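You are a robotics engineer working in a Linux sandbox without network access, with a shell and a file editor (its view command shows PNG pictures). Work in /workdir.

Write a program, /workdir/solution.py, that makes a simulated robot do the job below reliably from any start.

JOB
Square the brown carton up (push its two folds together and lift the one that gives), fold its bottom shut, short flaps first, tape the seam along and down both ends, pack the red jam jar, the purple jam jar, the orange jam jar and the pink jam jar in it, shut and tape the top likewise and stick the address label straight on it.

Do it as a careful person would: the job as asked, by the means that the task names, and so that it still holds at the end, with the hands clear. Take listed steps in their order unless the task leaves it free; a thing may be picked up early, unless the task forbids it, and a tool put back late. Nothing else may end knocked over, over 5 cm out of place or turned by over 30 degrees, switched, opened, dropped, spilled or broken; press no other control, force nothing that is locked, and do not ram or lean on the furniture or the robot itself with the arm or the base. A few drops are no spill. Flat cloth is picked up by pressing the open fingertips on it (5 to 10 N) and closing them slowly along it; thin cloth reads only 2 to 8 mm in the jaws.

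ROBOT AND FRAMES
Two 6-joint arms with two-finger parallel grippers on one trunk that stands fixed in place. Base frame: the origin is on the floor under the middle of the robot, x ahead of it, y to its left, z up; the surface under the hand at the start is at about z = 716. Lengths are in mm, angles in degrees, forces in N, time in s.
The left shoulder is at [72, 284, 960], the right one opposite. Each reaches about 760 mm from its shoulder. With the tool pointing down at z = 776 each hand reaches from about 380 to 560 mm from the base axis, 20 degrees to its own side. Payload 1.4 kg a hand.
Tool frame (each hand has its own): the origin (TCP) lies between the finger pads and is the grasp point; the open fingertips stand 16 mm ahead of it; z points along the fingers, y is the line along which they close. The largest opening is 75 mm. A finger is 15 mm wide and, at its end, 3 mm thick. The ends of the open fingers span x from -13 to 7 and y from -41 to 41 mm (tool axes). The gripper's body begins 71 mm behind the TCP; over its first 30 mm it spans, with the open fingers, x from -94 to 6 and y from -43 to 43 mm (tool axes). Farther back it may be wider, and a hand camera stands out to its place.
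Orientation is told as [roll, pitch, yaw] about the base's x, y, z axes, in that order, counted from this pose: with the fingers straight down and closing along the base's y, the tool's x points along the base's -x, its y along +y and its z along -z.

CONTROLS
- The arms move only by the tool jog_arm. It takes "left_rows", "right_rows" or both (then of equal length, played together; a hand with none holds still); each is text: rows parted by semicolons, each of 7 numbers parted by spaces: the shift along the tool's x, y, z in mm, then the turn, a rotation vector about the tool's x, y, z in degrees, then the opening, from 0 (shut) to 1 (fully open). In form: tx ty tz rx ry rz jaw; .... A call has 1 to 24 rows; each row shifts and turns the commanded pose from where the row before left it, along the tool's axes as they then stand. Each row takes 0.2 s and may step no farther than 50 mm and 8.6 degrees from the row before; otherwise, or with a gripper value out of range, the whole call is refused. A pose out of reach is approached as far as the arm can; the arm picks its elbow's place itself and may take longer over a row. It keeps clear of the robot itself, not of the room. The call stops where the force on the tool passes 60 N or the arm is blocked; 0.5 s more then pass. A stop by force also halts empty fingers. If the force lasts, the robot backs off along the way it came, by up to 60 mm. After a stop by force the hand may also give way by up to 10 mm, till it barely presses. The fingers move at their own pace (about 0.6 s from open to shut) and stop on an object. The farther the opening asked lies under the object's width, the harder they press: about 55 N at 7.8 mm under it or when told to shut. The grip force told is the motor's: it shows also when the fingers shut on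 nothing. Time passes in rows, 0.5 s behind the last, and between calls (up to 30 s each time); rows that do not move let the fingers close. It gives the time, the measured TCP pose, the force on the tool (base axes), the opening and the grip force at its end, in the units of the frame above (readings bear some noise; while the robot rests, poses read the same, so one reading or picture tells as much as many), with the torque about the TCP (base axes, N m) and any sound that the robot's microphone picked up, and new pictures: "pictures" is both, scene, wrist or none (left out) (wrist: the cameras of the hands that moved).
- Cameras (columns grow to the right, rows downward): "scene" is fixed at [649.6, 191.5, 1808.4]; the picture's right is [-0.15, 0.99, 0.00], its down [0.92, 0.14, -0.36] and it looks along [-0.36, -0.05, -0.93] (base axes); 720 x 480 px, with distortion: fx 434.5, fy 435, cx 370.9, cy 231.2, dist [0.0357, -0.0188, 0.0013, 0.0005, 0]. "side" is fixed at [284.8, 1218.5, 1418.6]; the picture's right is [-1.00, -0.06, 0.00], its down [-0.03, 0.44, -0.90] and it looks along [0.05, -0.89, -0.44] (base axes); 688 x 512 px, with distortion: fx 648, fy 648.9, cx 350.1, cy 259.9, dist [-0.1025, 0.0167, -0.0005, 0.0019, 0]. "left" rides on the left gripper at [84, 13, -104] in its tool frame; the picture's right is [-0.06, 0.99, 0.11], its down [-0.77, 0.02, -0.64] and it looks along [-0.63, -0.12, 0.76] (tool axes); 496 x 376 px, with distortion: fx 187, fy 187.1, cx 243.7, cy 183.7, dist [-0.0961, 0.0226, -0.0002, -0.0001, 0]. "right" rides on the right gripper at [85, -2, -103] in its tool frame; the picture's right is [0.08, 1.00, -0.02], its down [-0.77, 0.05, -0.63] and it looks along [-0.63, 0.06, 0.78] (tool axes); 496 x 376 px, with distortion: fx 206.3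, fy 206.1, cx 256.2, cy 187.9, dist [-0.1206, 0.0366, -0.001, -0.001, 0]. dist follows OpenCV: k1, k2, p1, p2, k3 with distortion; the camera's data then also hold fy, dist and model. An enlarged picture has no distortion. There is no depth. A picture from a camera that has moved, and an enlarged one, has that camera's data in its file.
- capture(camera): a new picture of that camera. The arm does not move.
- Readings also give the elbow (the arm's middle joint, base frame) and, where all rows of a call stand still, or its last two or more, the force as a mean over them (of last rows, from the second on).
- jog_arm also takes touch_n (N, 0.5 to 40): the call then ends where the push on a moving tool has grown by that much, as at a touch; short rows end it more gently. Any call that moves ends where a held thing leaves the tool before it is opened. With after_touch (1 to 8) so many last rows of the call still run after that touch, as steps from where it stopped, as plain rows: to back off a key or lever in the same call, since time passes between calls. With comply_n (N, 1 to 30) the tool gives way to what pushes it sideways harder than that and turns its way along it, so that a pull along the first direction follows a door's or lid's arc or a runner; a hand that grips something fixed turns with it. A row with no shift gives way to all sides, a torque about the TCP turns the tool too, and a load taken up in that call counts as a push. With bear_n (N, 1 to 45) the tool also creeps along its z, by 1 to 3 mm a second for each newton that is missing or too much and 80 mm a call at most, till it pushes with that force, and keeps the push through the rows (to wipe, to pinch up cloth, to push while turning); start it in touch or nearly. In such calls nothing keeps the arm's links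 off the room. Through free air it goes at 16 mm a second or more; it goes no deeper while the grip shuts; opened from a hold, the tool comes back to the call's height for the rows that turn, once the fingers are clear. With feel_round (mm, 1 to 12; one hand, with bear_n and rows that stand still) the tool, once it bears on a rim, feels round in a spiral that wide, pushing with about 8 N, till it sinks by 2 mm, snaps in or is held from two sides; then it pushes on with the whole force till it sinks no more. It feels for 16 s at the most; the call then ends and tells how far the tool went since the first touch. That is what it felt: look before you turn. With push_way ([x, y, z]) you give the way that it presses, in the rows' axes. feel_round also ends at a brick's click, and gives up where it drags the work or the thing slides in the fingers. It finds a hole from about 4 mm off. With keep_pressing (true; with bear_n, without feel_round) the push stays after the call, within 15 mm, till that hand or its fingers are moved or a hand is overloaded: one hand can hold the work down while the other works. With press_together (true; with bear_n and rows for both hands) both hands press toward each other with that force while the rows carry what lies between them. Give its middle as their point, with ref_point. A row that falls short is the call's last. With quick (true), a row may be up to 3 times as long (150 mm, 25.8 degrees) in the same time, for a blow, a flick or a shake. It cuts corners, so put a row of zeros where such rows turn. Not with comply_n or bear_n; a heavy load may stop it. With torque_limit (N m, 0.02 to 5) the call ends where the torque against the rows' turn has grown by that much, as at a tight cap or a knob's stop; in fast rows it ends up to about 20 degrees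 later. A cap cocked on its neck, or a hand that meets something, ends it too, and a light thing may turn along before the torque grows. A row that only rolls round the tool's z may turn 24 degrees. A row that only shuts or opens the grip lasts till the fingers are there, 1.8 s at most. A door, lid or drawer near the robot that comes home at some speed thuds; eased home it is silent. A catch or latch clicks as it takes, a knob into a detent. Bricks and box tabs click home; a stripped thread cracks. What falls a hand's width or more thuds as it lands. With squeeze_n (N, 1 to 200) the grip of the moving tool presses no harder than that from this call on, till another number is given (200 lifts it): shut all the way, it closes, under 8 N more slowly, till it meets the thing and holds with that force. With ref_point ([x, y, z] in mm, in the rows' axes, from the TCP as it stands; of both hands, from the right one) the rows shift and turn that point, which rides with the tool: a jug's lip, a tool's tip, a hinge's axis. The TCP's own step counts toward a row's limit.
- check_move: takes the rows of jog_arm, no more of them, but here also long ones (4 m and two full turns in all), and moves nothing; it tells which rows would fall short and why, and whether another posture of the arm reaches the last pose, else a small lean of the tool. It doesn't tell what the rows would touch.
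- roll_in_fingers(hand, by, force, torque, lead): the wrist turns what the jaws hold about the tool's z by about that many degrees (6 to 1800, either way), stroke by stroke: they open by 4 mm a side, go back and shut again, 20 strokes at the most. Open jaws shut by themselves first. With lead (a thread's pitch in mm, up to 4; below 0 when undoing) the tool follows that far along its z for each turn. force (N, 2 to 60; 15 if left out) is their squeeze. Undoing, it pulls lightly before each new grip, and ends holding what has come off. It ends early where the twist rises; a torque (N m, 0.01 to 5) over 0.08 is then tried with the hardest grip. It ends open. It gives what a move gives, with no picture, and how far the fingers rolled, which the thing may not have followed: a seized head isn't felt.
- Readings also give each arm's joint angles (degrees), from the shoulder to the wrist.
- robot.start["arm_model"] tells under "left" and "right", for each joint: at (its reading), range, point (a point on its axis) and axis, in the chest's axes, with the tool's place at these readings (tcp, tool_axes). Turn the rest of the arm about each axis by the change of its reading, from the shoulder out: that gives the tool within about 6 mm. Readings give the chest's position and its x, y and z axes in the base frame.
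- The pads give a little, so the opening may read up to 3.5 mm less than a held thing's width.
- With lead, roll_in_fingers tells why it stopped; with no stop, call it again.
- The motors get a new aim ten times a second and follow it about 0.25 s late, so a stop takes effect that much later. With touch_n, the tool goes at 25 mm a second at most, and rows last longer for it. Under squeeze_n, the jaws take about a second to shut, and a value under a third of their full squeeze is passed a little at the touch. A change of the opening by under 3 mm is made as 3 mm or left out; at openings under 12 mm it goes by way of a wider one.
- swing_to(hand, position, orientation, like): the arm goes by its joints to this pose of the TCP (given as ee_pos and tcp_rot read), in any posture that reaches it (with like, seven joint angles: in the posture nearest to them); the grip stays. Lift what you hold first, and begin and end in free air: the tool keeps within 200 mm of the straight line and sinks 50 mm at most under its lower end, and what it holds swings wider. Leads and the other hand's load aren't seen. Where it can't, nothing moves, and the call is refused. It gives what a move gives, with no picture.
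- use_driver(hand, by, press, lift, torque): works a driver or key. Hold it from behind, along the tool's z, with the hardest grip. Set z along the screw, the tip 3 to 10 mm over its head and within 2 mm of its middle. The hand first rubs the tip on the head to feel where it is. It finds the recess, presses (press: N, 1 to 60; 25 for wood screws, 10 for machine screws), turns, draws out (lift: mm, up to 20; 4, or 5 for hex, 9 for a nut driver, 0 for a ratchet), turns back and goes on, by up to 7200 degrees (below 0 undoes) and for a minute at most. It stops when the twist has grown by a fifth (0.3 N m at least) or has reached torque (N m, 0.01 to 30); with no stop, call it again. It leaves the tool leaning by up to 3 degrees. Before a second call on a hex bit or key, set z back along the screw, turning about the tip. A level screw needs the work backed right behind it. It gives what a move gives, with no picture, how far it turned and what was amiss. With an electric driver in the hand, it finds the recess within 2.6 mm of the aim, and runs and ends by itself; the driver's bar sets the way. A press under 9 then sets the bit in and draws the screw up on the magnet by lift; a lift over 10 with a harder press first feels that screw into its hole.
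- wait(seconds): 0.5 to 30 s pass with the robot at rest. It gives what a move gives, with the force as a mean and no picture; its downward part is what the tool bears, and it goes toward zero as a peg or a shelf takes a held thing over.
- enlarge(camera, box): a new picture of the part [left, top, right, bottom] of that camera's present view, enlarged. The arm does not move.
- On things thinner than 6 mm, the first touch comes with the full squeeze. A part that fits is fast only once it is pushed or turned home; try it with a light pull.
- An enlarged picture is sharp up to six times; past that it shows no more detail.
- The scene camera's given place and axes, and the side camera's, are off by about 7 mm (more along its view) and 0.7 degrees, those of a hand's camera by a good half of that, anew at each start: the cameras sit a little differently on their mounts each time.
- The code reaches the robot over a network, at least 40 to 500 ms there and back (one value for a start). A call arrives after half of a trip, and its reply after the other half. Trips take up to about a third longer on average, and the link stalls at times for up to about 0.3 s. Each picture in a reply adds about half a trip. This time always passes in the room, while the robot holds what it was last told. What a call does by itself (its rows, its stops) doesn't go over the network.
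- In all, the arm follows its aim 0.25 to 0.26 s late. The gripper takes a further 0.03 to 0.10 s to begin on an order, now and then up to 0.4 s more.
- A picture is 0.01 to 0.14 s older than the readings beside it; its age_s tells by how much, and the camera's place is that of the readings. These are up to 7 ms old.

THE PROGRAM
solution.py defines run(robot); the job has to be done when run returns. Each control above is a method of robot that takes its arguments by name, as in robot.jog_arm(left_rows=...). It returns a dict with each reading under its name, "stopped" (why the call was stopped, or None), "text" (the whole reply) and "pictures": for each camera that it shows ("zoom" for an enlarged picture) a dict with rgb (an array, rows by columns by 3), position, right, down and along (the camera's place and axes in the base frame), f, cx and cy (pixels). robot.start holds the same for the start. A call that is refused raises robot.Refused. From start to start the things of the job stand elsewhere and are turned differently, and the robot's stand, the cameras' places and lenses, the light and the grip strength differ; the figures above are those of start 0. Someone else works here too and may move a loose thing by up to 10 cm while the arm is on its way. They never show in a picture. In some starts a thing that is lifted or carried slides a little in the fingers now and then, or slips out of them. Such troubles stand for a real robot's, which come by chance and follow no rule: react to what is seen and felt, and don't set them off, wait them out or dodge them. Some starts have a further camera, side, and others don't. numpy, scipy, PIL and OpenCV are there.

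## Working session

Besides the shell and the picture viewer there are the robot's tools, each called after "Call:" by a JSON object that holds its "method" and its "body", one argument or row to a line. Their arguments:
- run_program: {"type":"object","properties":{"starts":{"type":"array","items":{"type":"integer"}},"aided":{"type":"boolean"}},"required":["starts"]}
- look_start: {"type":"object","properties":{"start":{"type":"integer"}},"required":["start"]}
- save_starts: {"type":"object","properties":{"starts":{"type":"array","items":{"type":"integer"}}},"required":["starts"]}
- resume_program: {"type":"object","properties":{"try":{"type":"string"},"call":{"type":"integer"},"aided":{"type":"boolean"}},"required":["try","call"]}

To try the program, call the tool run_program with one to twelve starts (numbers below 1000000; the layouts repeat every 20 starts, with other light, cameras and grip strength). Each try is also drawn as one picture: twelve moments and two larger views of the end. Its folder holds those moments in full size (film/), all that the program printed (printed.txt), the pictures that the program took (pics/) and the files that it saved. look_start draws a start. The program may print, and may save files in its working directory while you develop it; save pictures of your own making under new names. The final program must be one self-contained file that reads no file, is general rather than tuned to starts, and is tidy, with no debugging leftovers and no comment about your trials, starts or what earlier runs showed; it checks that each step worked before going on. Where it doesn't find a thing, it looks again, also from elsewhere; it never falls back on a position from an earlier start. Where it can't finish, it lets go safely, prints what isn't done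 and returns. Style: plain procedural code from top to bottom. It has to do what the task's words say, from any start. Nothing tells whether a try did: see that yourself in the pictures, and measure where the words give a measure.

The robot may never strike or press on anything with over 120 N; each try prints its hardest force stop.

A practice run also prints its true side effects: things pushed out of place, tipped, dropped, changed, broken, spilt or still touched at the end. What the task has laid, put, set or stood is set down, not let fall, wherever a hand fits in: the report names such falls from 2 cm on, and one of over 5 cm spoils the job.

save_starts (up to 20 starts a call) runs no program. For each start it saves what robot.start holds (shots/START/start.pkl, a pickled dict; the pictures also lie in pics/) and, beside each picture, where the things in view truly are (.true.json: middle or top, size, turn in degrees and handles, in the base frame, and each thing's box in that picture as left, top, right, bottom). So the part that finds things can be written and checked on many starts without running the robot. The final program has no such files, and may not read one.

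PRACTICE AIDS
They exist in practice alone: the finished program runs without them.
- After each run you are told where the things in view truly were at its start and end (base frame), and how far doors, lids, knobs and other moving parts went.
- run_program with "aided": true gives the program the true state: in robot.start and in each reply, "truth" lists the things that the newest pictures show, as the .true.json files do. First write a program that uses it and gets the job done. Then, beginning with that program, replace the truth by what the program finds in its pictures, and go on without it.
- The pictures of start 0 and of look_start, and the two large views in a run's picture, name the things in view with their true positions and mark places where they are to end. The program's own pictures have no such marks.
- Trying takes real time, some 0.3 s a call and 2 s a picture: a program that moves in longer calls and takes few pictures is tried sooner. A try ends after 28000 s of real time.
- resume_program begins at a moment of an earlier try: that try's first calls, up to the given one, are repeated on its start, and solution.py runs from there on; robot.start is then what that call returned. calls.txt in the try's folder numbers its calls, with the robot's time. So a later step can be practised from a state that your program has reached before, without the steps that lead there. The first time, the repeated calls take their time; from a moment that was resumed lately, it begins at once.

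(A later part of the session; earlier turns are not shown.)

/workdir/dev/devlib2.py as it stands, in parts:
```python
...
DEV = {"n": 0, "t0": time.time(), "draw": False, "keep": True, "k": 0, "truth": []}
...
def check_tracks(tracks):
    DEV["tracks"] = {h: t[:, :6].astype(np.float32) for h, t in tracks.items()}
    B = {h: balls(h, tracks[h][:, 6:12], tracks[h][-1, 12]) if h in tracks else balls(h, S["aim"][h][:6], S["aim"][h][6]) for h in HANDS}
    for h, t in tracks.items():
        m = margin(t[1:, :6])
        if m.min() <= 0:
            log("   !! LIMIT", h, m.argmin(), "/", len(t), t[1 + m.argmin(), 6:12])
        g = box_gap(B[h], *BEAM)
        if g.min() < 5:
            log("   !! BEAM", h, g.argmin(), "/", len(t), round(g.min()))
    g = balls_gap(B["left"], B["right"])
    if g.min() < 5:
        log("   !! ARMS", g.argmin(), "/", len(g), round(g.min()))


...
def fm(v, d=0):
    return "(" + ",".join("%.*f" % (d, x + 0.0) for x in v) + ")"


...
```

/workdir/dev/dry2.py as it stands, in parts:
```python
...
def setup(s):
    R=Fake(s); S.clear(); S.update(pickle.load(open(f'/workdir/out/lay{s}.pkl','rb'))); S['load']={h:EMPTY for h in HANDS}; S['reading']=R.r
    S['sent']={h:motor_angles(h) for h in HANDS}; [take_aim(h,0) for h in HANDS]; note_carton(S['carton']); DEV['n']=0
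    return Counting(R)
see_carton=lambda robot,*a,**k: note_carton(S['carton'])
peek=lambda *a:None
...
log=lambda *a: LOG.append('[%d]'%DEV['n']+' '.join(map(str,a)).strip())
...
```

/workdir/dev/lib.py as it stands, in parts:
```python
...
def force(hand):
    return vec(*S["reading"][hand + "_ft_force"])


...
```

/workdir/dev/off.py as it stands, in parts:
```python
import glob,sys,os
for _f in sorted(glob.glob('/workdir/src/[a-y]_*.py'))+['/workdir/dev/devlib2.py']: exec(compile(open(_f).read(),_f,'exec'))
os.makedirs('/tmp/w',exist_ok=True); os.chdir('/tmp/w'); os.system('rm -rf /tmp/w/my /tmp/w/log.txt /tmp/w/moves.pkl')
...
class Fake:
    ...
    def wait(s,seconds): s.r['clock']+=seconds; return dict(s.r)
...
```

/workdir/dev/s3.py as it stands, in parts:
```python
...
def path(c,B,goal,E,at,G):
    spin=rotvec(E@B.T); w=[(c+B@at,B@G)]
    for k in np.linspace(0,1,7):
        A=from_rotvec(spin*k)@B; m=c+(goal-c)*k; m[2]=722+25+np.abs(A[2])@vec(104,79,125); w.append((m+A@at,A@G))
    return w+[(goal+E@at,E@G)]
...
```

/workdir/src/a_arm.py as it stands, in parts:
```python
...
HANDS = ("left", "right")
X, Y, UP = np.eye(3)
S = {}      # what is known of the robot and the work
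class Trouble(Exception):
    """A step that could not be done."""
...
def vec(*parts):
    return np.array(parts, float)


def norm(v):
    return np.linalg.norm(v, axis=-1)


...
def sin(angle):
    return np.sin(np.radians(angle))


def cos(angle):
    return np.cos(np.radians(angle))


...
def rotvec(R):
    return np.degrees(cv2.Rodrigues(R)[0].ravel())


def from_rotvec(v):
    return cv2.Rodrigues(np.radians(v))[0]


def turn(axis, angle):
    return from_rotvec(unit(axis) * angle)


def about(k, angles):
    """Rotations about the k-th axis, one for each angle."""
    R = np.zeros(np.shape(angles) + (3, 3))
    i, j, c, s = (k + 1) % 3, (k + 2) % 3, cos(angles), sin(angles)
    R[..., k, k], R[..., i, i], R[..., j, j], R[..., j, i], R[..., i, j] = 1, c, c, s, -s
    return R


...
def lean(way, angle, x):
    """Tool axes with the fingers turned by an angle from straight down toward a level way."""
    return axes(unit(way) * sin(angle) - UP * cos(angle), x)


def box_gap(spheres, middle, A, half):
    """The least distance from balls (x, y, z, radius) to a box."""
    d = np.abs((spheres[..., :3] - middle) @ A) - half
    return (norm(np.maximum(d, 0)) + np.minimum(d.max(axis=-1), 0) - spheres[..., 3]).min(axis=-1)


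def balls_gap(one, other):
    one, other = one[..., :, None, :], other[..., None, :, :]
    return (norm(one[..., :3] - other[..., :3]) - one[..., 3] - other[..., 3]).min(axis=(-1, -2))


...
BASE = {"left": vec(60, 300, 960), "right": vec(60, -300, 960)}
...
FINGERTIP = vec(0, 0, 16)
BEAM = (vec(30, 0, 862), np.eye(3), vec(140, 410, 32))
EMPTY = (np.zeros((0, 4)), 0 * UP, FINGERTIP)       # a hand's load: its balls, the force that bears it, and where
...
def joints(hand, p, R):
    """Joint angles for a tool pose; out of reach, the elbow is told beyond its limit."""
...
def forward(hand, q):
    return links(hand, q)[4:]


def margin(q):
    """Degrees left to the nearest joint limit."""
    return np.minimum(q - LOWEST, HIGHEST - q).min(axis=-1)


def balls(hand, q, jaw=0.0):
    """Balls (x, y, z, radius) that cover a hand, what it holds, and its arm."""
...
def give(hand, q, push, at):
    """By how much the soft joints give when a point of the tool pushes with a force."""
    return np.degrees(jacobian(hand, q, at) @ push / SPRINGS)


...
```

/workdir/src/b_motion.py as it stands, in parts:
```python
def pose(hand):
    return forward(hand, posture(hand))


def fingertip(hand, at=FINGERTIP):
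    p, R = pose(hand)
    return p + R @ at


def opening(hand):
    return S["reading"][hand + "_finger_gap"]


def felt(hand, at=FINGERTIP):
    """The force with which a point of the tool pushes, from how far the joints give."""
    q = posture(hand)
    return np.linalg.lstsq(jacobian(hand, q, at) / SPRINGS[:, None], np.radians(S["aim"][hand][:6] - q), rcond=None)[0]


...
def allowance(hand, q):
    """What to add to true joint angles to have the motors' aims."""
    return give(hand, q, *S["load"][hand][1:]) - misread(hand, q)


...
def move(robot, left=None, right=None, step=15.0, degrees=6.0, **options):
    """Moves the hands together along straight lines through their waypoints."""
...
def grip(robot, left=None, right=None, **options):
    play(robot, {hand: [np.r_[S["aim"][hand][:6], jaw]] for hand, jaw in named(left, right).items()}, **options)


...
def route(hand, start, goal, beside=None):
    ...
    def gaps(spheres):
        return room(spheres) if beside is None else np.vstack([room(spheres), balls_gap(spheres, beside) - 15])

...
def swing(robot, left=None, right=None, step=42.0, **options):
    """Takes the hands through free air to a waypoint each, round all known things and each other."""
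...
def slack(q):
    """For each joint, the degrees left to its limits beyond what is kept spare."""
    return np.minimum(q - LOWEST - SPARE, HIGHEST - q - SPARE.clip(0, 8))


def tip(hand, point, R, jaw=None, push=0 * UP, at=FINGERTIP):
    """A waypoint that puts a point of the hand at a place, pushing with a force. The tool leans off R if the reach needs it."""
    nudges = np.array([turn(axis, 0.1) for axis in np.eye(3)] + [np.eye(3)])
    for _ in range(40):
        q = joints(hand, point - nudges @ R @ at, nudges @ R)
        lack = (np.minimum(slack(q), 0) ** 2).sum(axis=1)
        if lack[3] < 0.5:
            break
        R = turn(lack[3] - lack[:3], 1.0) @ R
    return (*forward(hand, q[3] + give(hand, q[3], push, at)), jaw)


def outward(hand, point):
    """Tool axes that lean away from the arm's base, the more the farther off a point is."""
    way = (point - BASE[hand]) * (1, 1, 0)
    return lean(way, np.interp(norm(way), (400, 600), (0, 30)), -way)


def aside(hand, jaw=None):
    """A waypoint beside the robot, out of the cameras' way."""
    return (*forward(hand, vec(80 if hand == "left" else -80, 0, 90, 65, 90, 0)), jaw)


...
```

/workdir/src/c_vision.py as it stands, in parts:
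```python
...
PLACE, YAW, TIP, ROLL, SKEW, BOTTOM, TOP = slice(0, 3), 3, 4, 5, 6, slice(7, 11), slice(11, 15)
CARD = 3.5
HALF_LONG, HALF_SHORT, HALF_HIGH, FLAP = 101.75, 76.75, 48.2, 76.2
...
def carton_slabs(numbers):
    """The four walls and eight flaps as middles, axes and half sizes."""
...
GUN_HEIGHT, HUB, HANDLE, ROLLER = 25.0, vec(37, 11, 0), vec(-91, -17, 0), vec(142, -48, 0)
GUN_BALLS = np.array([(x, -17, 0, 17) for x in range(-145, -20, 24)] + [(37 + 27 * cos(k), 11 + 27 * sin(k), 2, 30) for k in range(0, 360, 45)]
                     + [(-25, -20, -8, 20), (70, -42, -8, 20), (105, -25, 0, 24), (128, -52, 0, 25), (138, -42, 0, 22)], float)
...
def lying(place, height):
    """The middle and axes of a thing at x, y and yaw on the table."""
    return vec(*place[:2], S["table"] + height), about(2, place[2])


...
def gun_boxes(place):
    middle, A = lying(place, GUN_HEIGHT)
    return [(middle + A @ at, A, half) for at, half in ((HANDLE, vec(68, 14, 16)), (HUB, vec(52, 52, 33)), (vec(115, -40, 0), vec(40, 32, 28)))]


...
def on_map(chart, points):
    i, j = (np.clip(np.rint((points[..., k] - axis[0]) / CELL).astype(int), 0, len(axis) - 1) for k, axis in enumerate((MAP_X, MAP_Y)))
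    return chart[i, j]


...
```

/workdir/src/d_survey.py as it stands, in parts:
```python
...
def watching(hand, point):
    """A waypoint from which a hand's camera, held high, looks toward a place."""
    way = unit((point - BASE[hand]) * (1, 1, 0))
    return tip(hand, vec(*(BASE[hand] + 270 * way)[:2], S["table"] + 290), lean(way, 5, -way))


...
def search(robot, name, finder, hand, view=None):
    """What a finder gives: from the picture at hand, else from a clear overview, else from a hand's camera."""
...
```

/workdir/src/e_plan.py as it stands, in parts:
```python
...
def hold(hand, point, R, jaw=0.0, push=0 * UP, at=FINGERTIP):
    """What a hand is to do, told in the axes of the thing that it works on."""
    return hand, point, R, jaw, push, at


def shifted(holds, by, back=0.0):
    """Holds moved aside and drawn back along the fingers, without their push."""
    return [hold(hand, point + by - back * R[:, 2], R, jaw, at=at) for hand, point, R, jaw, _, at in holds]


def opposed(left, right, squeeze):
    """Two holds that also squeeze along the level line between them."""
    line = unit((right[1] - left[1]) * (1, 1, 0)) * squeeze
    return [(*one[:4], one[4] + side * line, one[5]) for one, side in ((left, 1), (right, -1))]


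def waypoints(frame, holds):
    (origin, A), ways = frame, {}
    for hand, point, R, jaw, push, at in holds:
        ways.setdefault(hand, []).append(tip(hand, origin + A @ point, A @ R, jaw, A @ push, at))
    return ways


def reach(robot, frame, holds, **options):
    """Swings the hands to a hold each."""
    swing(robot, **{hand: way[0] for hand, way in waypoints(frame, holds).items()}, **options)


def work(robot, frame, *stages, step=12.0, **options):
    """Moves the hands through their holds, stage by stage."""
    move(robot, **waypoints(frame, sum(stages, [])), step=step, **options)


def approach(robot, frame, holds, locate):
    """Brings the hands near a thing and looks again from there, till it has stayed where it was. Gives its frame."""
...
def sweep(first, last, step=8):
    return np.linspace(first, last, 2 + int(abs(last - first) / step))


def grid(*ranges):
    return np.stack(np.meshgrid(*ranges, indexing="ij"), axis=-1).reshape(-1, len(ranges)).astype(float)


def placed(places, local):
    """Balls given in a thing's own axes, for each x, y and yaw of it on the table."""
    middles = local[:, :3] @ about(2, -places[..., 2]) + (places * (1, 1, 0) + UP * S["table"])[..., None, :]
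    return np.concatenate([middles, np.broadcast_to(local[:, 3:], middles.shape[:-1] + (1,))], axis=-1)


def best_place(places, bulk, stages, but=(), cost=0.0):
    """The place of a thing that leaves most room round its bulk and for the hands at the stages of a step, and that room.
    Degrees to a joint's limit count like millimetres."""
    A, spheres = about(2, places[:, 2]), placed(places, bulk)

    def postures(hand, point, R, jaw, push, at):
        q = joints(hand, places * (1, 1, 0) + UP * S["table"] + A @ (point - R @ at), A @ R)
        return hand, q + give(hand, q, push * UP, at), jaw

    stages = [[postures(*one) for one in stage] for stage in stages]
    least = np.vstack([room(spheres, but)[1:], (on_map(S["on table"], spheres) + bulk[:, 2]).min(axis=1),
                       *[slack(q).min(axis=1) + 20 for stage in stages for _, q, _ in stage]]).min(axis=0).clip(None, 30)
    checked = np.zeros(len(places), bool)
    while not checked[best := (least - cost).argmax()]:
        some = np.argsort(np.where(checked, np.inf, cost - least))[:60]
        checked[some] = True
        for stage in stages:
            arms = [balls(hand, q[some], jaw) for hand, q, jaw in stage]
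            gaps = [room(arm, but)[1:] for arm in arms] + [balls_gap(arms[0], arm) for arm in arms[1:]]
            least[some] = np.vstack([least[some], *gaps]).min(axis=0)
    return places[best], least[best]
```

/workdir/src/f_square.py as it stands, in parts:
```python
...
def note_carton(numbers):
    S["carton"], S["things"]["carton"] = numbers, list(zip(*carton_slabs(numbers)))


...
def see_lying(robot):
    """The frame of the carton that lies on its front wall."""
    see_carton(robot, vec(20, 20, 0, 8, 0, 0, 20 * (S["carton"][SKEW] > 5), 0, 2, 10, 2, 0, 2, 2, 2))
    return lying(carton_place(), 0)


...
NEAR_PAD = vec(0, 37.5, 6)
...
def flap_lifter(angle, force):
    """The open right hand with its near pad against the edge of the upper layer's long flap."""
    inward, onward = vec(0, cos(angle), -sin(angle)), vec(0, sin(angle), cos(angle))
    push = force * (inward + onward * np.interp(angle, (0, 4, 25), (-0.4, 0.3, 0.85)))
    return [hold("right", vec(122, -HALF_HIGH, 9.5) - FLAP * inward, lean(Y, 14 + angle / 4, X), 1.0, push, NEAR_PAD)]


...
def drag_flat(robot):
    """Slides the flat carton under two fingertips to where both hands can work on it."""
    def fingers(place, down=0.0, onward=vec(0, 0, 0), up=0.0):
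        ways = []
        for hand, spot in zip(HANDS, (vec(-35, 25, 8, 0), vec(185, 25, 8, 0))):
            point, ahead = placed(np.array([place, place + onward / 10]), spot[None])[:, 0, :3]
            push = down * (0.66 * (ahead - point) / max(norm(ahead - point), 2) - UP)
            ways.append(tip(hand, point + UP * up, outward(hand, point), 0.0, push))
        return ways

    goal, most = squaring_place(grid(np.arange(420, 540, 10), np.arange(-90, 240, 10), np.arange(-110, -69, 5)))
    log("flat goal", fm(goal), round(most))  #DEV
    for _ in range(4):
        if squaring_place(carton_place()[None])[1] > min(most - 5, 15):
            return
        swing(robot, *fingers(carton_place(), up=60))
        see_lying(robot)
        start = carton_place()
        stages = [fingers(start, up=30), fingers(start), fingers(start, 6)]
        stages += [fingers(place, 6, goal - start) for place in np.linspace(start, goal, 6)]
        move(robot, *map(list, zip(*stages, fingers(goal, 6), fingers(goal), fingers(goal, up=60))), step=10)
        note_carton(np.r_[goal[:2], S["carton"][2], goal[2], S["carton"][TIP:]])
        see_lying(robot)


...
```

View /workdir/out/a.png

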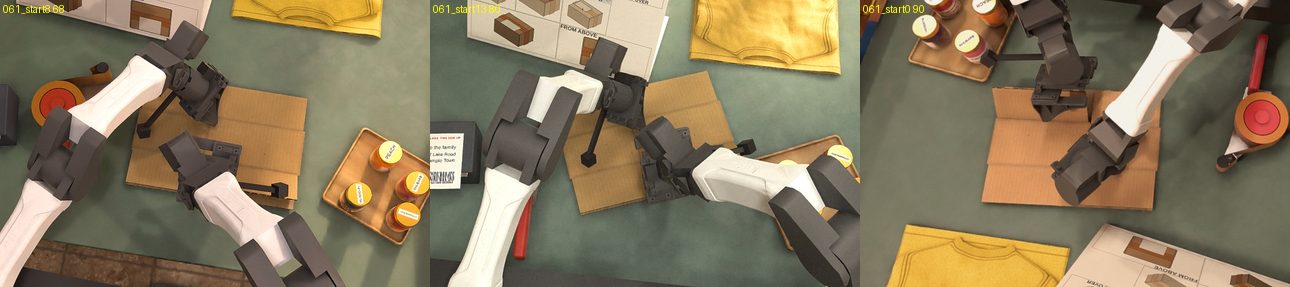

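```bash
cd /workdir && cat > dev/ed.py <<'E'
import glob
def F(k): return glob.glob('/workdir/src/%s_*.py'%k)[0] if len(k)==1 else '/workdir/'+k
def rep(k,a,b,n=1):
    s=open(F(k)).read(); assert s.count(a)>=1 and (n==0 or s.count(a)==n),(k,a,s.count(a)); open(F(k),'w').write(s.replace(a,b))
def fn(k,name,text):
    "replace (or delete) a top-level function"
    import re
    s=open(F(k)).read(); m=re.search(r'^def %s\(.*?(?=^\S|\Z)'%name,s,re.S|re.M); assert m,name
    tail=s[m.end():]; body=text.strip('\n')
    open(F(k),'w').write((s[:m.start()]+(body+'\n\n\n' if body else '')+tail).rstrip('\n')+'\n')
E
python3 - <<'E'
import sys; sys.path.insert(0,'dev')
from ed import *
fn('b','room','''
def beam(hand):
    """A box round the robot's beam, both where it is and where an arm's control takes it to be."""
    shift = S["base"][hand][0] - BASE[hand] if hand else 0 * X
    return BEAM[0] + shift / 2, np.eye(3), BEAM[1] + np.abs(shift) / 2


def room(spheres, hand=None, but=()):
    """The distances from balls to the table, the robot's beam and each known thing."""
    boxes = [beam(hand)] + [box for name, parts in S["things"].items() if name not in but for box in parts]
    return np.array([(spheres[..., 2] - spheres[..., 3]).min(axis=-1) - S["table"]] + [box_gap(spheres, *box) for box in boxes])
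''')
rep('a','BEAM = (vec(30, 0, 862), np.eye(3), vec(140, 410, 32))','BEAM = (vec(30, 0, 862), vec(140, 410, 32))')
rep('b','return room(spheres) if beside is None else np.vstack([room(spheres), ','return room(spheres, hand) if beside is None else np.vstack([room(spheres, hand), ')
rep('d','room(spheres)','room(spheres, hand)')
rep('dev/devlib2.py','''        g = box_gap(B[h], *BEAM)
        if g.min() < 5:''','''        g = box_gap(B[h], *beam(h))
        if g.min() < 1:''')
fn('b','tip','''
def tip(hand, point, R, jaw=None, push=0 * UP, at=FINGERTIP):
    """A waypoint that puts a point of the hand at a place, pushing with a force. The tool leans off R if the reach or the beam needs it."""
    nudges = np.array([turn(axis, 0.1) for axis in np.eye(3)] + [np.eye(3)])
    for _ in range(40):
        q = joints(hand, point - nudges @ R @ at, nudges @ R)
        asked = q + give(hand, q, push, at)
        motors = asked + allowance(hand, asked)
        lack = np.column_stack([slack(q), margin(motors) - 2, box_gap(balls(hand, motors), *beam(hand)) / 2 - 3])
        lack = (np.minimum(lack, 0) ** 2).sum(axis=1)
        if lack[3] < 0.5:
            break
        R = turn(lack[3] - lack[:3], 1.0) @ R
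    leaned(hand, _)  #DEV
    return (*forward(hand, asked[3]), jaw)
''')
open('dev/devlib2.py','a').write('''

def leaned(hand, n):
    DEV["lean" + hand] = max(DEV.get("lean" + hand, 0), n)
''')
rep('dev/devlib2.py','''        m = margin(t[1:, :6])
''','''        if DEV.get("lean" + h, 0) > DEV.get("tell lean", 7): log("   ~lean", h[0], DEV["lean" + h])
        DEV["lean" + h] = 0
        m = margin(t[1:, :6])
''')
fn('e','waypoints','''
ROOM = (0 * X, np.eye(3))


def moved(frame, holds):
    """Holds on a thing, told in the axes in which its frame is."""
    origin, A = frame
    return [(hand, origin + A @ point, A @ R, jaw, A @ push, at) for hand, point, R, jaw, push, at in holds]


def waypoints(frame, holds):
    ways = {}
    for one in moved(frame, holds):
        ways.setdefault(one[0], []).append(tip(*one))
    return ways
''')
rep('e','room(spheres, but)[1:], (on_map(S["on table"], spheres) + bulk[:, 2])','room(spheres, None, but)[1:], (on_map(S["on table"], spheres) + 6 * bulk[:, 2])')
rep('e','''            arms = [balls(hand, q[some], jaw) for hand, q, jaw in stage]
            gaps = [room(arm, but)[1:] for arm in arms] + [balls_gap(arms[0], arm) for arm in arms[1:]]
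''','''            arms = {hand: balls(hand, q[some], jaw) for hand, q, jaw in stage}
            gaps = [room(arm, hand, but)[1:] for hand, arm in arms.items()]
            for gap in gaps:
                gap[0] += 15
            gaps += [balls_gap(*arms.values()) + 10] if len(arms) == 2 else []
''')
open('src/e_plan.py','a').write('''

def easiest(options, stages_of):
    """The option whose stages, told in the room's axes, leave the hands most room."""
    def least(option):
        holds = sum(stages_of(option), [])
        arms = [(hand, joints(hand, point - R @ at, R), jaw) for hand, point, R, jaw, _, at in holds]
        return min(min(slack(q).min() + 20, room(balls(hand, q, jaw), hand, ("carton",))[1:].min() + 10, 25) for hand, q, jaw in arms)

    log("easiest", max(options, key=least), round(least(max(options, key=least))))  #DEV
    return max(options, key=least)
''')
rep('f','''    push = force * (inward + onward * np.interp(angle, (0, 4, 25), (-0.4, 0.3, 0.85)))
    return [hold("right", vec(122, -HALF_HIGH, 9.5) - FLAP * inward, lean(Y, 14 + angle / 4, X), 1.0, push, NEAR_PAD)]''',
'''    push = force * (inward * np.interp(angle, (10, 45), (1, 0.1)) + onward * np.interp(angle, (0, 4, 25), (-0.4, 0.4, 1.7)))
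    return [hold("right", vec(122, -HALF_HIGH, 9.5) - FLAP * inward, lean(Y, 14 + angle / 4, X), 1.0, push, NEAR_PAD)]''')
rep('f','''        ways = []
        for hand, spot in zip(HANDS, (vec(-35, 25, 8, 0), vec(185, 25, 8, 0))):
            point, ahead = placed(np.array([place, place + onward / 10]), spot[None])[:, 0, :3]
            push = down * (0.66 * (ahead - point) / max(norm(ahead - point), 2) - UP)
            ways.append(tip(hand, point + UP * up, outward(hand, point), 0.0, push))
        return ways
''','''        points, ahead = placed(np.array([place, place + onward / 10]), np.array([(-70, 25, 8, 0), (215, 25, 8, 0)]))[..., :3]
        lengths = norm(ahead - points)[:, None] + 0.2
        pushes = down * (0.4 + lengths / lengths.max()) * (0.66 * (ahead - points) / lengths - UP)
        return [tip(hand, point + UP * up, outward(hand, point), 0.0, push) for hand, point, push in zip(HANDS, points, pushes)]
''')
rep('f','fingers(start, 6)]','fingers(start, 4)]'); rep('f','fingers(goal, 6)','fingers(goal, 4)')
E
cat > src/g_fold.py <<'E'


# ---------------------------------------------------------------- standing the carton up

# A standing carton's frame lies at its middle, with x along the seam, away from the robot. The flaps that are up count as the top ones.
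ON_FLAPS, ON_BOTTOM, HALF_BULK = HALF_HIGH + FLAP, HALF_HIGH + CARD / 2, vec(104, 79, 125)


def resting(middle, turned, skew, below, above):
    """The numbers of a carton with its middle at a place."""
    numbers = np.r_[0, 0, 0, turned, skew, np.full(4, below), above]
    numbers[PLACE] = middle - carton_slabs(numbers)[0][:4].mean(axis=0)
    return numbers


def carton_frame():
    return carton_slabs(S["carton"])[0][:4].mean(axis=0), about(2, S["carton"][YAW])


def see_standing(robot, free=HANDS, flaps=4.0):
    skew = 12 if S["carton"][BOTTOM][0] < 45 else 1
    see_carton(robot, np.r_[20, 20, 0, 10, 0, 0, skew, np.zeros(4), np.full(4, flaps)], free, free)
    return carton_frame()


def watch_carton(robot, hands=HANDS):
    swing(robot, **{hand: watching(hand, carton_frame()[0]) for hand in hands})


def flap_pinch(hand, style, jaw, skew=90.0):
    """A hand's fingers astride the upright short flap on its side; the style is their lean and the side of the camera."""
    side, A = (1 if hand == "left" else -1), about(2, 90 - skew)
    point = side * (HALF_LONG * X + 15 * A[:, 1]) + 102 * UP
    return [hold(hand, point, A @ lean(-side * Y, style[0], side * style[1] * Y), jaw, at=0 * X)]


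PINCH_STYLES = [(angle, side) for angle in (52, 60, 44, 68, 36, 76) for side in (1, -1)]


def uprighting(ahead):
    """The frames through which the carton goes from lying to standing, told by the short wall that is held."""
    middles, walls, _ = carton_slabs(S["carton"])
    B = np.column_stack([walls[1, :, 2], -walls[1, :, 0], -walls[1, :, 1]])
    goal, E = lying(S["spot"], ON_FLAPS)
    spin, frames = rotvec(about(2, ahead) @ E @ B.T), []
    for part in np.linspace(0, 1, 13):
        A = from_rotvec(spin * part) @ B
        middle = middles[1] + (goal - HALF_LONG * E[:, 0] - middles[1]) * part + HALF_LONG * A[:, 0]
        middle[2] = S["table"] + np.interp(part, (0, 0.5, 1), (8, 25, 16)) + np.abs(A[2]) @ HALF_BULK
        frames.append((middle, A))
    return [(middles[1] + HALF_LONG * B[:, 0], B)] + frames + [(middle - 14 * UP, A)]


def stand_up(robot):
    """Takes the squared carton by a bottom flap and stands it on its top flaps."""
    style, ahead = easiest([(style, ahead) for ahead in (-12, 0, 12) for style in PINCH_STYLES],
                           lambda option: [moved(frame, flap_pinch("right", option[0], 0.0)) for frame in uprighting(option[1])[::2]])
    around, pinch = flap_pinch("right", style, 0.8), flap_pinch("right", style, 0.0)
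    swing(robot, aside("left"))
    approach(robot, uprighting(ahead)[0], shifted(around, 0, 95), lambda robot: see_lying(robot) and uprighting(ahead)[0])
    frames = uprighting(ahead)
    work(robot, frames[0], shifted(around, 0, 95), around)
    grip(robot, right=0.0)
    peek(robot, "pinched")  #DEV
    if opening("right") < 1.5:
        raise Trouble("the flap was missed")
    work(robot, ROOM, *[moved(frame, pinch) for frame in frames[1:]], step=15)
    peek(robot, "stood")  #DEV
    grip(robot, right=0.8)
    work(robot, frames[-1], shifted(around, 30 * UP, 45))
    note_carton(resting(lying(S["spot"], ON_FLAPS)[0], (S["spot"][2] + ahead + 14, 90, 0), 104, 0, vec(0, 0, -35, 0)))


def set_right(robot):
    """Takes the open carton by both short flaps and stands it square on the spot where it is worked on."""
    for _ in range(4):
        watch_carton(robot)
        frame, skew = see_standing(robot), S["carton"][SKEW]
        goal = lying(S["spot"], frame[0][2] - S["table"])
        if norm(frame[0] - goal[0]) < 14 and abs(S["carton"][YAW] - S["spot"][2]) < 4 and abs(skew - 90) < 3:
            return
        styles = {hand: easiest(PINCH_STYLES, lambda style: [moved(frame, flap_pinch(hand, style, 0.8, skew)), moved(goal, flap_pinch(hand, style, 0.8))])
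                  for hand in HANDS}

        def pinches(jaw, skew):
            return sum((flap_pinch(hand, style, jaw, skew) for hand, style in styles.items()), [])

        frame = approach(robot, frame, shifted(pinches(0.8, skew), 35 * UP, 45), see_standing)
        work(robot, frame, pinches(0.8, skew))
        grip(robot, 0.0, 0.0)
        peek(robot, "both")  #DEV
        work(robot, ROOM, moved(frame, shifted(pinches(0.0, skew), 10 * UP)), moved(goal, shifted(pinches(0.0, 90 - 0.8 * (skew - 90)), 10 * UP)),
             moved(goal, shifted(pinches(0.0, 90), 10 * UP) + pinches(0.0, 90)), degrees=4)
        peek(robot, "trued")  #DEV
        grip(robot, 0.6, 0.6)
        work(robot, goal, shifted(pinches(0.6, 90), 35 * UP, 45))
        note_carton(resting(goal[0], (S["spot"][2], 90, 0), 90, S["carton"][BOTTOM][0], S["carton"][TOP]))
    raise Trouble("the carton does not stand square")


# ---------------------------------------------------------------- folding

def flap_push(hand, hinge, out, angle, radius, R, force, jaw=0.0, at=FINGERTIP):
    """A finger on the outside of a flap that is folded in by an angle, with the downward part of its force."""
    point = hinge + (UP * cos(angle) - out * sin(angle)) * radius + (out * cos(angle) + UP * sin(angle)) * 3 + UP * 4
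    return hold(hand, point, R, jaw, -UP * force * sin(angle), at)


def short_folders(angle, force):
    """One finger of the open left hand on the far short flap and the right hand, a little ahead of it, on the near one."""
    lead = min(angle * 1.25, 98)
    return opposed(flap_push("left", vec(HALF_LONG, 20, 44.4), X, angle, 62, lean(-Y, 28, Y), force, 1.0, vec(0, 40, 16)),
                   flap_push("right", vec(-HALF_LONG, -12, 44.4), -X, lead, 58, lean(vec(1, 0.4, 0), 45, -Y), force), force * cos(angle))


def left_folder(angle, force):
    return flap_push("left", vec(0, HALF_SHORT, HALF_HIGH), Y, angle, 54, lean(-Y, 38, -X), force)


def right_folder(angle, force):
    return flap_push("right", vec(0, -HALF_SHORT, HALF_HIGH), -Y, angle, 56, lean(vec(0.47, 1, 0), 38, -X), force)


def seam_holder(angle, force, x=30.0, radius=76.0):
    """The right hand's fingers on the edge of the right long flap; when it is shut, they lie across the seam."""
    way = vec(0.21, 1, 0)
    one = flap_push("right", vec(x, -HALF_SHORT, HALF_HIGH), -Y, angle, radius, lean(way, 48, way), 0, 0.0, vec(-10, 0, 7))
    return [(*one[:4], force * vec(0, cos(angle), -sin(angle)), one[5])]


def sink(robot, hand, height, most):
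    """Presses the fingertips down to a height, with no more than so many newtons."""
    for _ in range(4):
        point, down = fingertip(hand), -felt(hand)[2]
        if point[2] < height + 3 or down > most - 2:
            return
        move(robot, **{hand: tip(hand, vec(*point[:2], max(height, point[2] - 12)), pose(hand)[1], None, -UP * min(down + 1, most - 4))})


def fold_short_flaps(robot):
    """Folds both short flaps in; the open left hand is left holding them down, a finger on each."""
    def apart(angle, out, up):
        left, right = short_folders(angle, 0)
        return shifted([left], vec(out, 0, up)) + shifted([right], vec(-out, 0, up))

    frame = approach(robot, carton_frame(), apart(0, 40, 50), see_standing)
    work(robot, frame, apart(0, 40, 0), *[short_folders(angle, min(angle / 8, 4)) for angle in sweep(0, 96)])
    sink(robot, "right", frame[0][2] + 42, 12)
    sink(robot, "left", frame[0][2] + 44, 18)
    work(robot, frame, apart(90, 20, 40)[1:], apart(90, 60, 110)[1:], step=15)
    sink(robot, "left", frame[0][2] + 38, 22)
    S["carton"][TOP][1::2] = 92
    peek(robot, "short", ("scene", "left", "right"))  #DEV


def fold_long_flaps(robot):
    """Folds the long flaps over the short ones; the right hand is left holding the seam shut."""
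    flare = min(S["carton"][TOP][2], 0)
    frame = see_standing(robot, ("right",))
    holding = moved((-frame[0] @ frame[1], frame[1].T), [hold("left", fingertip("left"), pose("left")[1], 1.0, felt("left") * UP)])[0]
    reach(robot, frame, shifted([right_folder(flare, 0)], vec(0, -35, 55)))
    work(robot, frame, shifted([right_folder(flare, 0)], -30 * Y))
    forces = [(angle, np.clip((angle - flare) / 6, 0, 5)) for angle in sweep(flare, 45)]
    work(robot, frame, *[opposed(holding, right_folder(angle, force), force * cos(angle)) for angle, force in forces])
    peek(robot, "right")  #DEV
    leaving = [hold("left", point, holding[2], 1.0) for point in (vec(0, 35, 100), vec(0, 70, 165))]
    leaving += shifted([left_folder(0, 0)], vec(0, 35, 60)) + shifted([left_folder(0, 0)], 30 * Y)
    work(robot, frame, leaving, [right_folder(angle, 7) for angle in (50, 60, 78, 88)], step=15)
    peek(robot, "out")  #DEV
    work(robot, frame, *[opposed(left_folder(angle, min(angle / 5, 7)), right_folder(88, 9), min(angle / 5, 5) * cos(angle)) for angle in sweep(0, 92)],
         [left_folder(92, 11), right_folder(90, 7)])
    S["carton"][TOP] = 90
    robot.wait(seconds=6)
    frame = see_standing(robot, ())
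    work(robot, frame, *[shifted([right_folder(angle, 0)], UP * (90 - angle) / 3) for angle in (75, 60, 45)])
    S["things"].pop("carton")
    reach(robot, frame, shifted(seam_holder(48, 0), 12 * UP))
    work(robot, frame, *[seam_holder(angle, (angle - 45) / 8) for angle in sweep(50, 90)], seam_holder(90, 16))
    work(robot, frame, [left_folder(90, 0)], shifted([left_folder(90, 0)], vec(0, 60, 70)), step=15)
    note_carton(S["carton"])
    peek(robot, "held", ("scene", "left", "right"))  #DEV
E
cat > src/h_tape.py <<'E'


# ---------------------------------------------------------------- the tape gun

def gun_grasp(for_taping, jaw):
    """The left hand on the gun's handle. For taping it has to sit the other way round, for which the gun must lie across the arm's way."""
    point, R = (vec(-44, -17, -3), lean(X, 8, X)) if for_taping else (vec(-66, -17, -2), lean(X, 10, -X))
    return [hold("left", point, R, jaw, at=0 * X)]


def gun_in_hand(for_taping):
    """The gun's frame in the tool's axes, as a grasp should leave it."""
    _, point, R, *_ = gun_grasp(for_taping, 0.0)[0]
    return -point @ R, R.T


def see_gun(robot):
    S["gun"] = search(robot, "tape gun", find_gun, "left")
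    S["things"]["gun"] = gun_boxes(S["gun"])
    return lying(S["gun"], GUN_HEIGHT)


def take_gun(robot, for_taping):
    around = gun_grasp(for_taping, 0.8)
    frame = approach(robot, lying(S["gun"], GUN_HEIGHT), shifted(around, 75 * UP), see_gun)
    work(robot, frame, shifted(around, 50 * UP), around)
    grip(robot, 0.0)
    if not 12 < opening("left") < 32:
        raise Trouble("the tape gun was missed")
    S["in hand"] = origin, A = gun_in_hand(for_taping)
    S["things"].pop("gun")
    S["load"]["left"] = np.column_stack([origin + GUN_BALLS[:, :3] @ A.T, GUN_BALLS[:, 3]]), 4 * UP, origin + A @ vec(16, -15, 0)
    work(robot, frame, shifted(gun_grasp(for_taping, 0.0), 40 * UP))
    peek_gun(robot, "taken")  #DEV


def lay_gun(robot, for_taping, place):
    frame = lying(place, GUN_HEIGHT)
    reach(robot, frame, shifted(gun_grasp(for_taping, 0.0), 40 * UP), step=22)
    work(robot, frame, gun_grasp(for_taping, 0.0), step=8)
    S["load"]["left"] = EMPTY
    work(robot, frame, gun_grasp(for_taping, 0.0))
    grip(robot, 0.8)
    work(robot, frame, shifted(gun_grasp(for_taping, 0.8), 75 * UP))
    S["gun"], S["things"]["gun"] = place, gun_boxes(place)
    peek_gun(robot, "laid")  #DEV


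def roller_hold(x, z, slant, push=0 * X, y=0.0):
    """The gun with its roller at a place over the seam, its nose slanting down and back."""
    origin, A = S["in hand"]
    nose, back = -vec(cos(slant), 0, sin(slant)), vec(-sin(slant), 0, cos(slant))
    return [hold("left", vec(x, y, z), np.column_stack([nose, back, np.cross(nose, back)]) @ A.T, 0.0, vec(*push), origin + A @ (ROLLER - 2.5 * Y))]


def tape_seam(robot):
    """Rolls the tape up the near wall, along the seam and down the far wall, and cuts it there."""
    frame = carton_frame()
    reach(robot, frame, roller_hold(-60, 100, 78, y=170), step=25)
    work(robot, frame, roller_hold(-100, 90, 82, y=60), roller_hold(-130, 80, 82), step=15)
    peek_gun(robot, "near", frame)  #DEV
    work(robot, frame, roller_hold(-130, 5, 82), roller_hold(-115.5, 5, 82, (5, 0, 0)), step=8)
    peek_gun(robot, "press", frame)  #DEV
    work(robot, frame, roller_hold(-115.5, 40, 82, (5, 0, 0.5)), roller_hold(-115.5, 50, 82, (3, 0, 0.5)), roller_hold(-112, 64, 82, (0.5, 0, 0.5)),
         roller_hold(-95, 64, 82, (0.5, 0, 0)), roller_hold(-92, 62, 82, (0.5, 0, -6)), roller_hold(-20, 62, 76, (0.5, 0, -6)), step=6)
    peek_gun(robot, "half", frame)  #DEV
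    beside = seam_holder(90, 0, 0, 21)
    work(robot, frame, seam_holder(90, 0), shifted(seam_holder(90, 0) + beside, 15 * UP), beside, seam_holder(90, 14, 0, 21), step=8)
    work(robot, frame, *[roller_hold(x, 62, slant, (0.5, 0, -6)) for x, slant in ((30, 65), (70, 48), (100, 32))], step=10, degrees=3)
    peek_gun(robot, "along", frame)  #DEV
    work(robot, frame, roller_hold(115, 62, 30, (0.5, 0, -2)), roller_hold(128, 58, 30, (0.5, 0, 0)), roller_hold(128, 38, 30),
         roller_hold(115.5, 35, 32, (-6, 0, -0.5)), roller_hold(115.5, -3, 32, (-6, 0, -0.5)), step=8)
    peek_gun(robot, "wall", frame)  #DEV
    S["heard"].clear()
    work(robot, frame, roller_hold(115.5, -3, 54, (-6, 0, -0.5)), step=8, degrees=3)
    peek_gun(robot, "cut", frame)  #DEV
    work(robot, frame, roller_hold(115.5, 5, 50), roller_hold(140, 10, 45), roller_hold(140, 100, 45), step=8)
    work(robot, frame, beside, shifted(beside, vec(0, -50, 70)))
    work(robot, frame, roller_hold(20, 150, 60, y=170), step=25)
    peek(robot, "taped", ("scene", "right"))  #DEV


# ---------------------------------------------------------------- turning the carton over

def wall_clamp(part, squeeze, out=0.0):
    """Fingertips on both long walls, at a part of the quarter turn that the carton makes between them."""
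    left, right = about(1, 85 * part - 30) @ lean(-Y, 47, -X), about(1, 58 * part - 66) @ lean(Y, 45, -X)
    bearing = 0.45 * UP * (squeeze > 0)
    return opposed(hold("left", (78.5 + out) * Y, left, 0.0, bearing), hold("right", -(78.5 + out) * Y, right, 0.0, bearing), squeeze)


def quarter_turn(robot, middle, yaw, height):
    """Clamps the carton a little short of its middle of mass, lifts it so that its far end swings down, and sets it down on that."""
    frame = middle + about(2, yaw) @ vec(-25, 0, 8), about(2, yaw)
    low, A = lying(S["spot"] - (0, 0, 12), height + 21)
    high = vec(*low[:2], S["table"] + 195) - 40 * A[:, 0]
    reach(robot, frame, shifted(wall_clamp(0, 0, 40), 120 * UP))
    work(robot, frame, wall_clamp(0, 0, 30), wall_clamp(0, 0), wall_clamp(0, 7), step=10)
    peek(robot, "clamped")  #DEV
    work(robot, ROOM, moved((vec(*frame[0][:2], high[2]), frame[1]), wall_clamp(0.1, 7)),
         *[moved((high, A), wall_clamp(part, 7)) for part in np.linspace(0.1, 1, 12)], degrees=5)
    peek(robot, "turned")  #DEV
    work(robot, (low, A), wall_clamp(1, 7), step=8)
    work(robot, (low, A), wall_clamp(1, 0), shifted(wall_clamp(1, 0, 30), 8 * UP), shifted(wall_clamp(0.7, 0, 40), 150 * UP))


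# ---------------------------------------------------------------- where to work

def work_spot():
    """Where on the table the standing carton can be folded, taped and turned over."""
    S["in hand"] = gun_in_hand(True)
    stages = [short_folders(0, 0), shifted(short_folders(0, 0)[1:], -40 * X), shifted([left_folder(0, 0)], 30 * Y), shifted([right_folder(0, 0)], -30 * Y),
              [left_folder(92, 11), right_folder(88, 9)], seam_holder(90, 16), seam_holder(90, 14, 0, 21)]
    stages += [roller_hold(*at) for at in ((-130, 80, 82), (-125, 5, 82), (-20, 62, 76), (128, 62, 30), (128, -3, 32), (115, -3, 54))]
    stages = [moved((height * UP, np.eye(3)), stage) for height in (ON_FLAPS, ON_BOTTOM) for stage in stages]
    bulk = grid(np.linspace(-104, 104, 5), np.linspace(-79, 79, 4), (0, 60, 170), [10])
    places = grid(np.arange(380, 480, 10), np.arange(-130, 170, 10), np.arange(16, 50, 4))
    return best_place(places, bulk, stages, ("carton",), norm((places - (425, -40, 28)) * (1, 0.4, 3)) / 10)


def gun_park():
    """Where the gun can lie across the left arm's way, clear of the work."""
    bulk = np.vstack([GUN_BALLS + (0, 0, GUN_HEIGHT, 0), [(*point, 0) for point in (HUB, ROLLER, vec(-10, -15, 0))]])
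    stages = [shifted(gun_grasp(for_taping, 0.8), height * UP) for for_taping in (False, True) for height in (GUN_HEIGHT, 100)]
    places = grid(np.arange(200, 620, 16), np.arange(100, 640, 16), np.r_[-132:-30:8, 40:140:8])
    return best_place(places, bulk, stages, ("gun",), norm(places - S["gun"]) / 40)
E
cat > /tmp/a.py <<'E'
__name__='x'; exec(open('/workdir/dev/dry2.py').read())
for s in range(20):
    robot=setup(s); t=time.time()
    S['spot'],m=work_spot(); t1=time.time()
    note_carton(resting(lying(S['spot'],ON_FLAPS)[0],(S['spot'][2],90,0),90,0,np.zeros(4)))
    S['things']['zone']=[(*lying(S['spot']-(0,0,6),100),vec(125,100,100))]
    g,k=gun_park()
    print(s,fm(S['spot']),round(m),'gun',fm(S['gun']),fm(g),round(k),'%.0f %.0f s'%(t1-t,time.time()-t1),fm([S['base'][h][0][0]-60 for h in HANDS]))
E
python3 /tmp/a.py
```

```text
0 (400,-20,36) 18 gun (326,261,-4) (280,164,-116) 30 1 2 s (16,8)
1 (410,-20,24) 28 gun (476,178,-3) (408,276,-84) 30 1 2 s (11,4)
2 (430,10,28) 16 gun (529,320,-0) (472,356,-60) 30 1 2 s (-4,-10)
3 (400,-20,32) 21 gun (347,213,-2) (232,308,88) 30 1 2 s (7,2)
4 (400,0,28) 28 gun (373,246,3) (328,292,-60) 30 1 2 s (11,-5)
5 (420,70,28) 24 gun (459,368,1) (392,388,-52) 30 1 2 s (26,5)
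6 (410,0,24) 29 gun (466,324,4) (440,324,-60) 30 1 2 s (12,0)
7 (410,-10,24) 30 gun (455,195,-5) (344,276,-76) 30 1 2 s (18,-5)
8 (400,30,28) 29 gun (458,306,-5) (328,324,-52) 30 1 2 s (-11,-10)
9 (420,30,28) 28 gun (477,274,6) (376,324,-76) 30 1 2 s (14,-8)
10 (390,140,32) 16 gun (390,392,2) (296,436,-44) 30 1 2 s (7,1)
11 (380,-50,36) 15 gun (368,205,-20) (264,196,-84) 30 1 2 s (-6,-3)
12 (410,-30,24) 27 gun (474,164,-3) (328,244,-76) 29 1 2 s (8,-11)
13 (390,30,36) 23 gun (351,285,0) (264,260,-84) 30 1 2 s (-14,1)
14 (430,0,28) 19 gun (477,208,15) (408,276,-92) 30 1 2 s (12,-13)
15 (430,-40,28) 16 gun (488,294,-2) (456,324,-60) 30 1 2 s (1,-12)
16 (420,-40,28) 20 gun (469,214,5) (424,276,-68) 30 1 2 s (-6,1)
17 (410,-30,24) 28 gun (424,188,2) (584,228,-76) 30 1 2 s (14,-15)
18 (400,20,28) 28 gun (421,279,2) (392,340,-60) 30 1 2 s (-8,-24)
19 (430,80,28) 18 gun (483,379,-6) (408,404,-44) 30 1 2 s (27,2)
```

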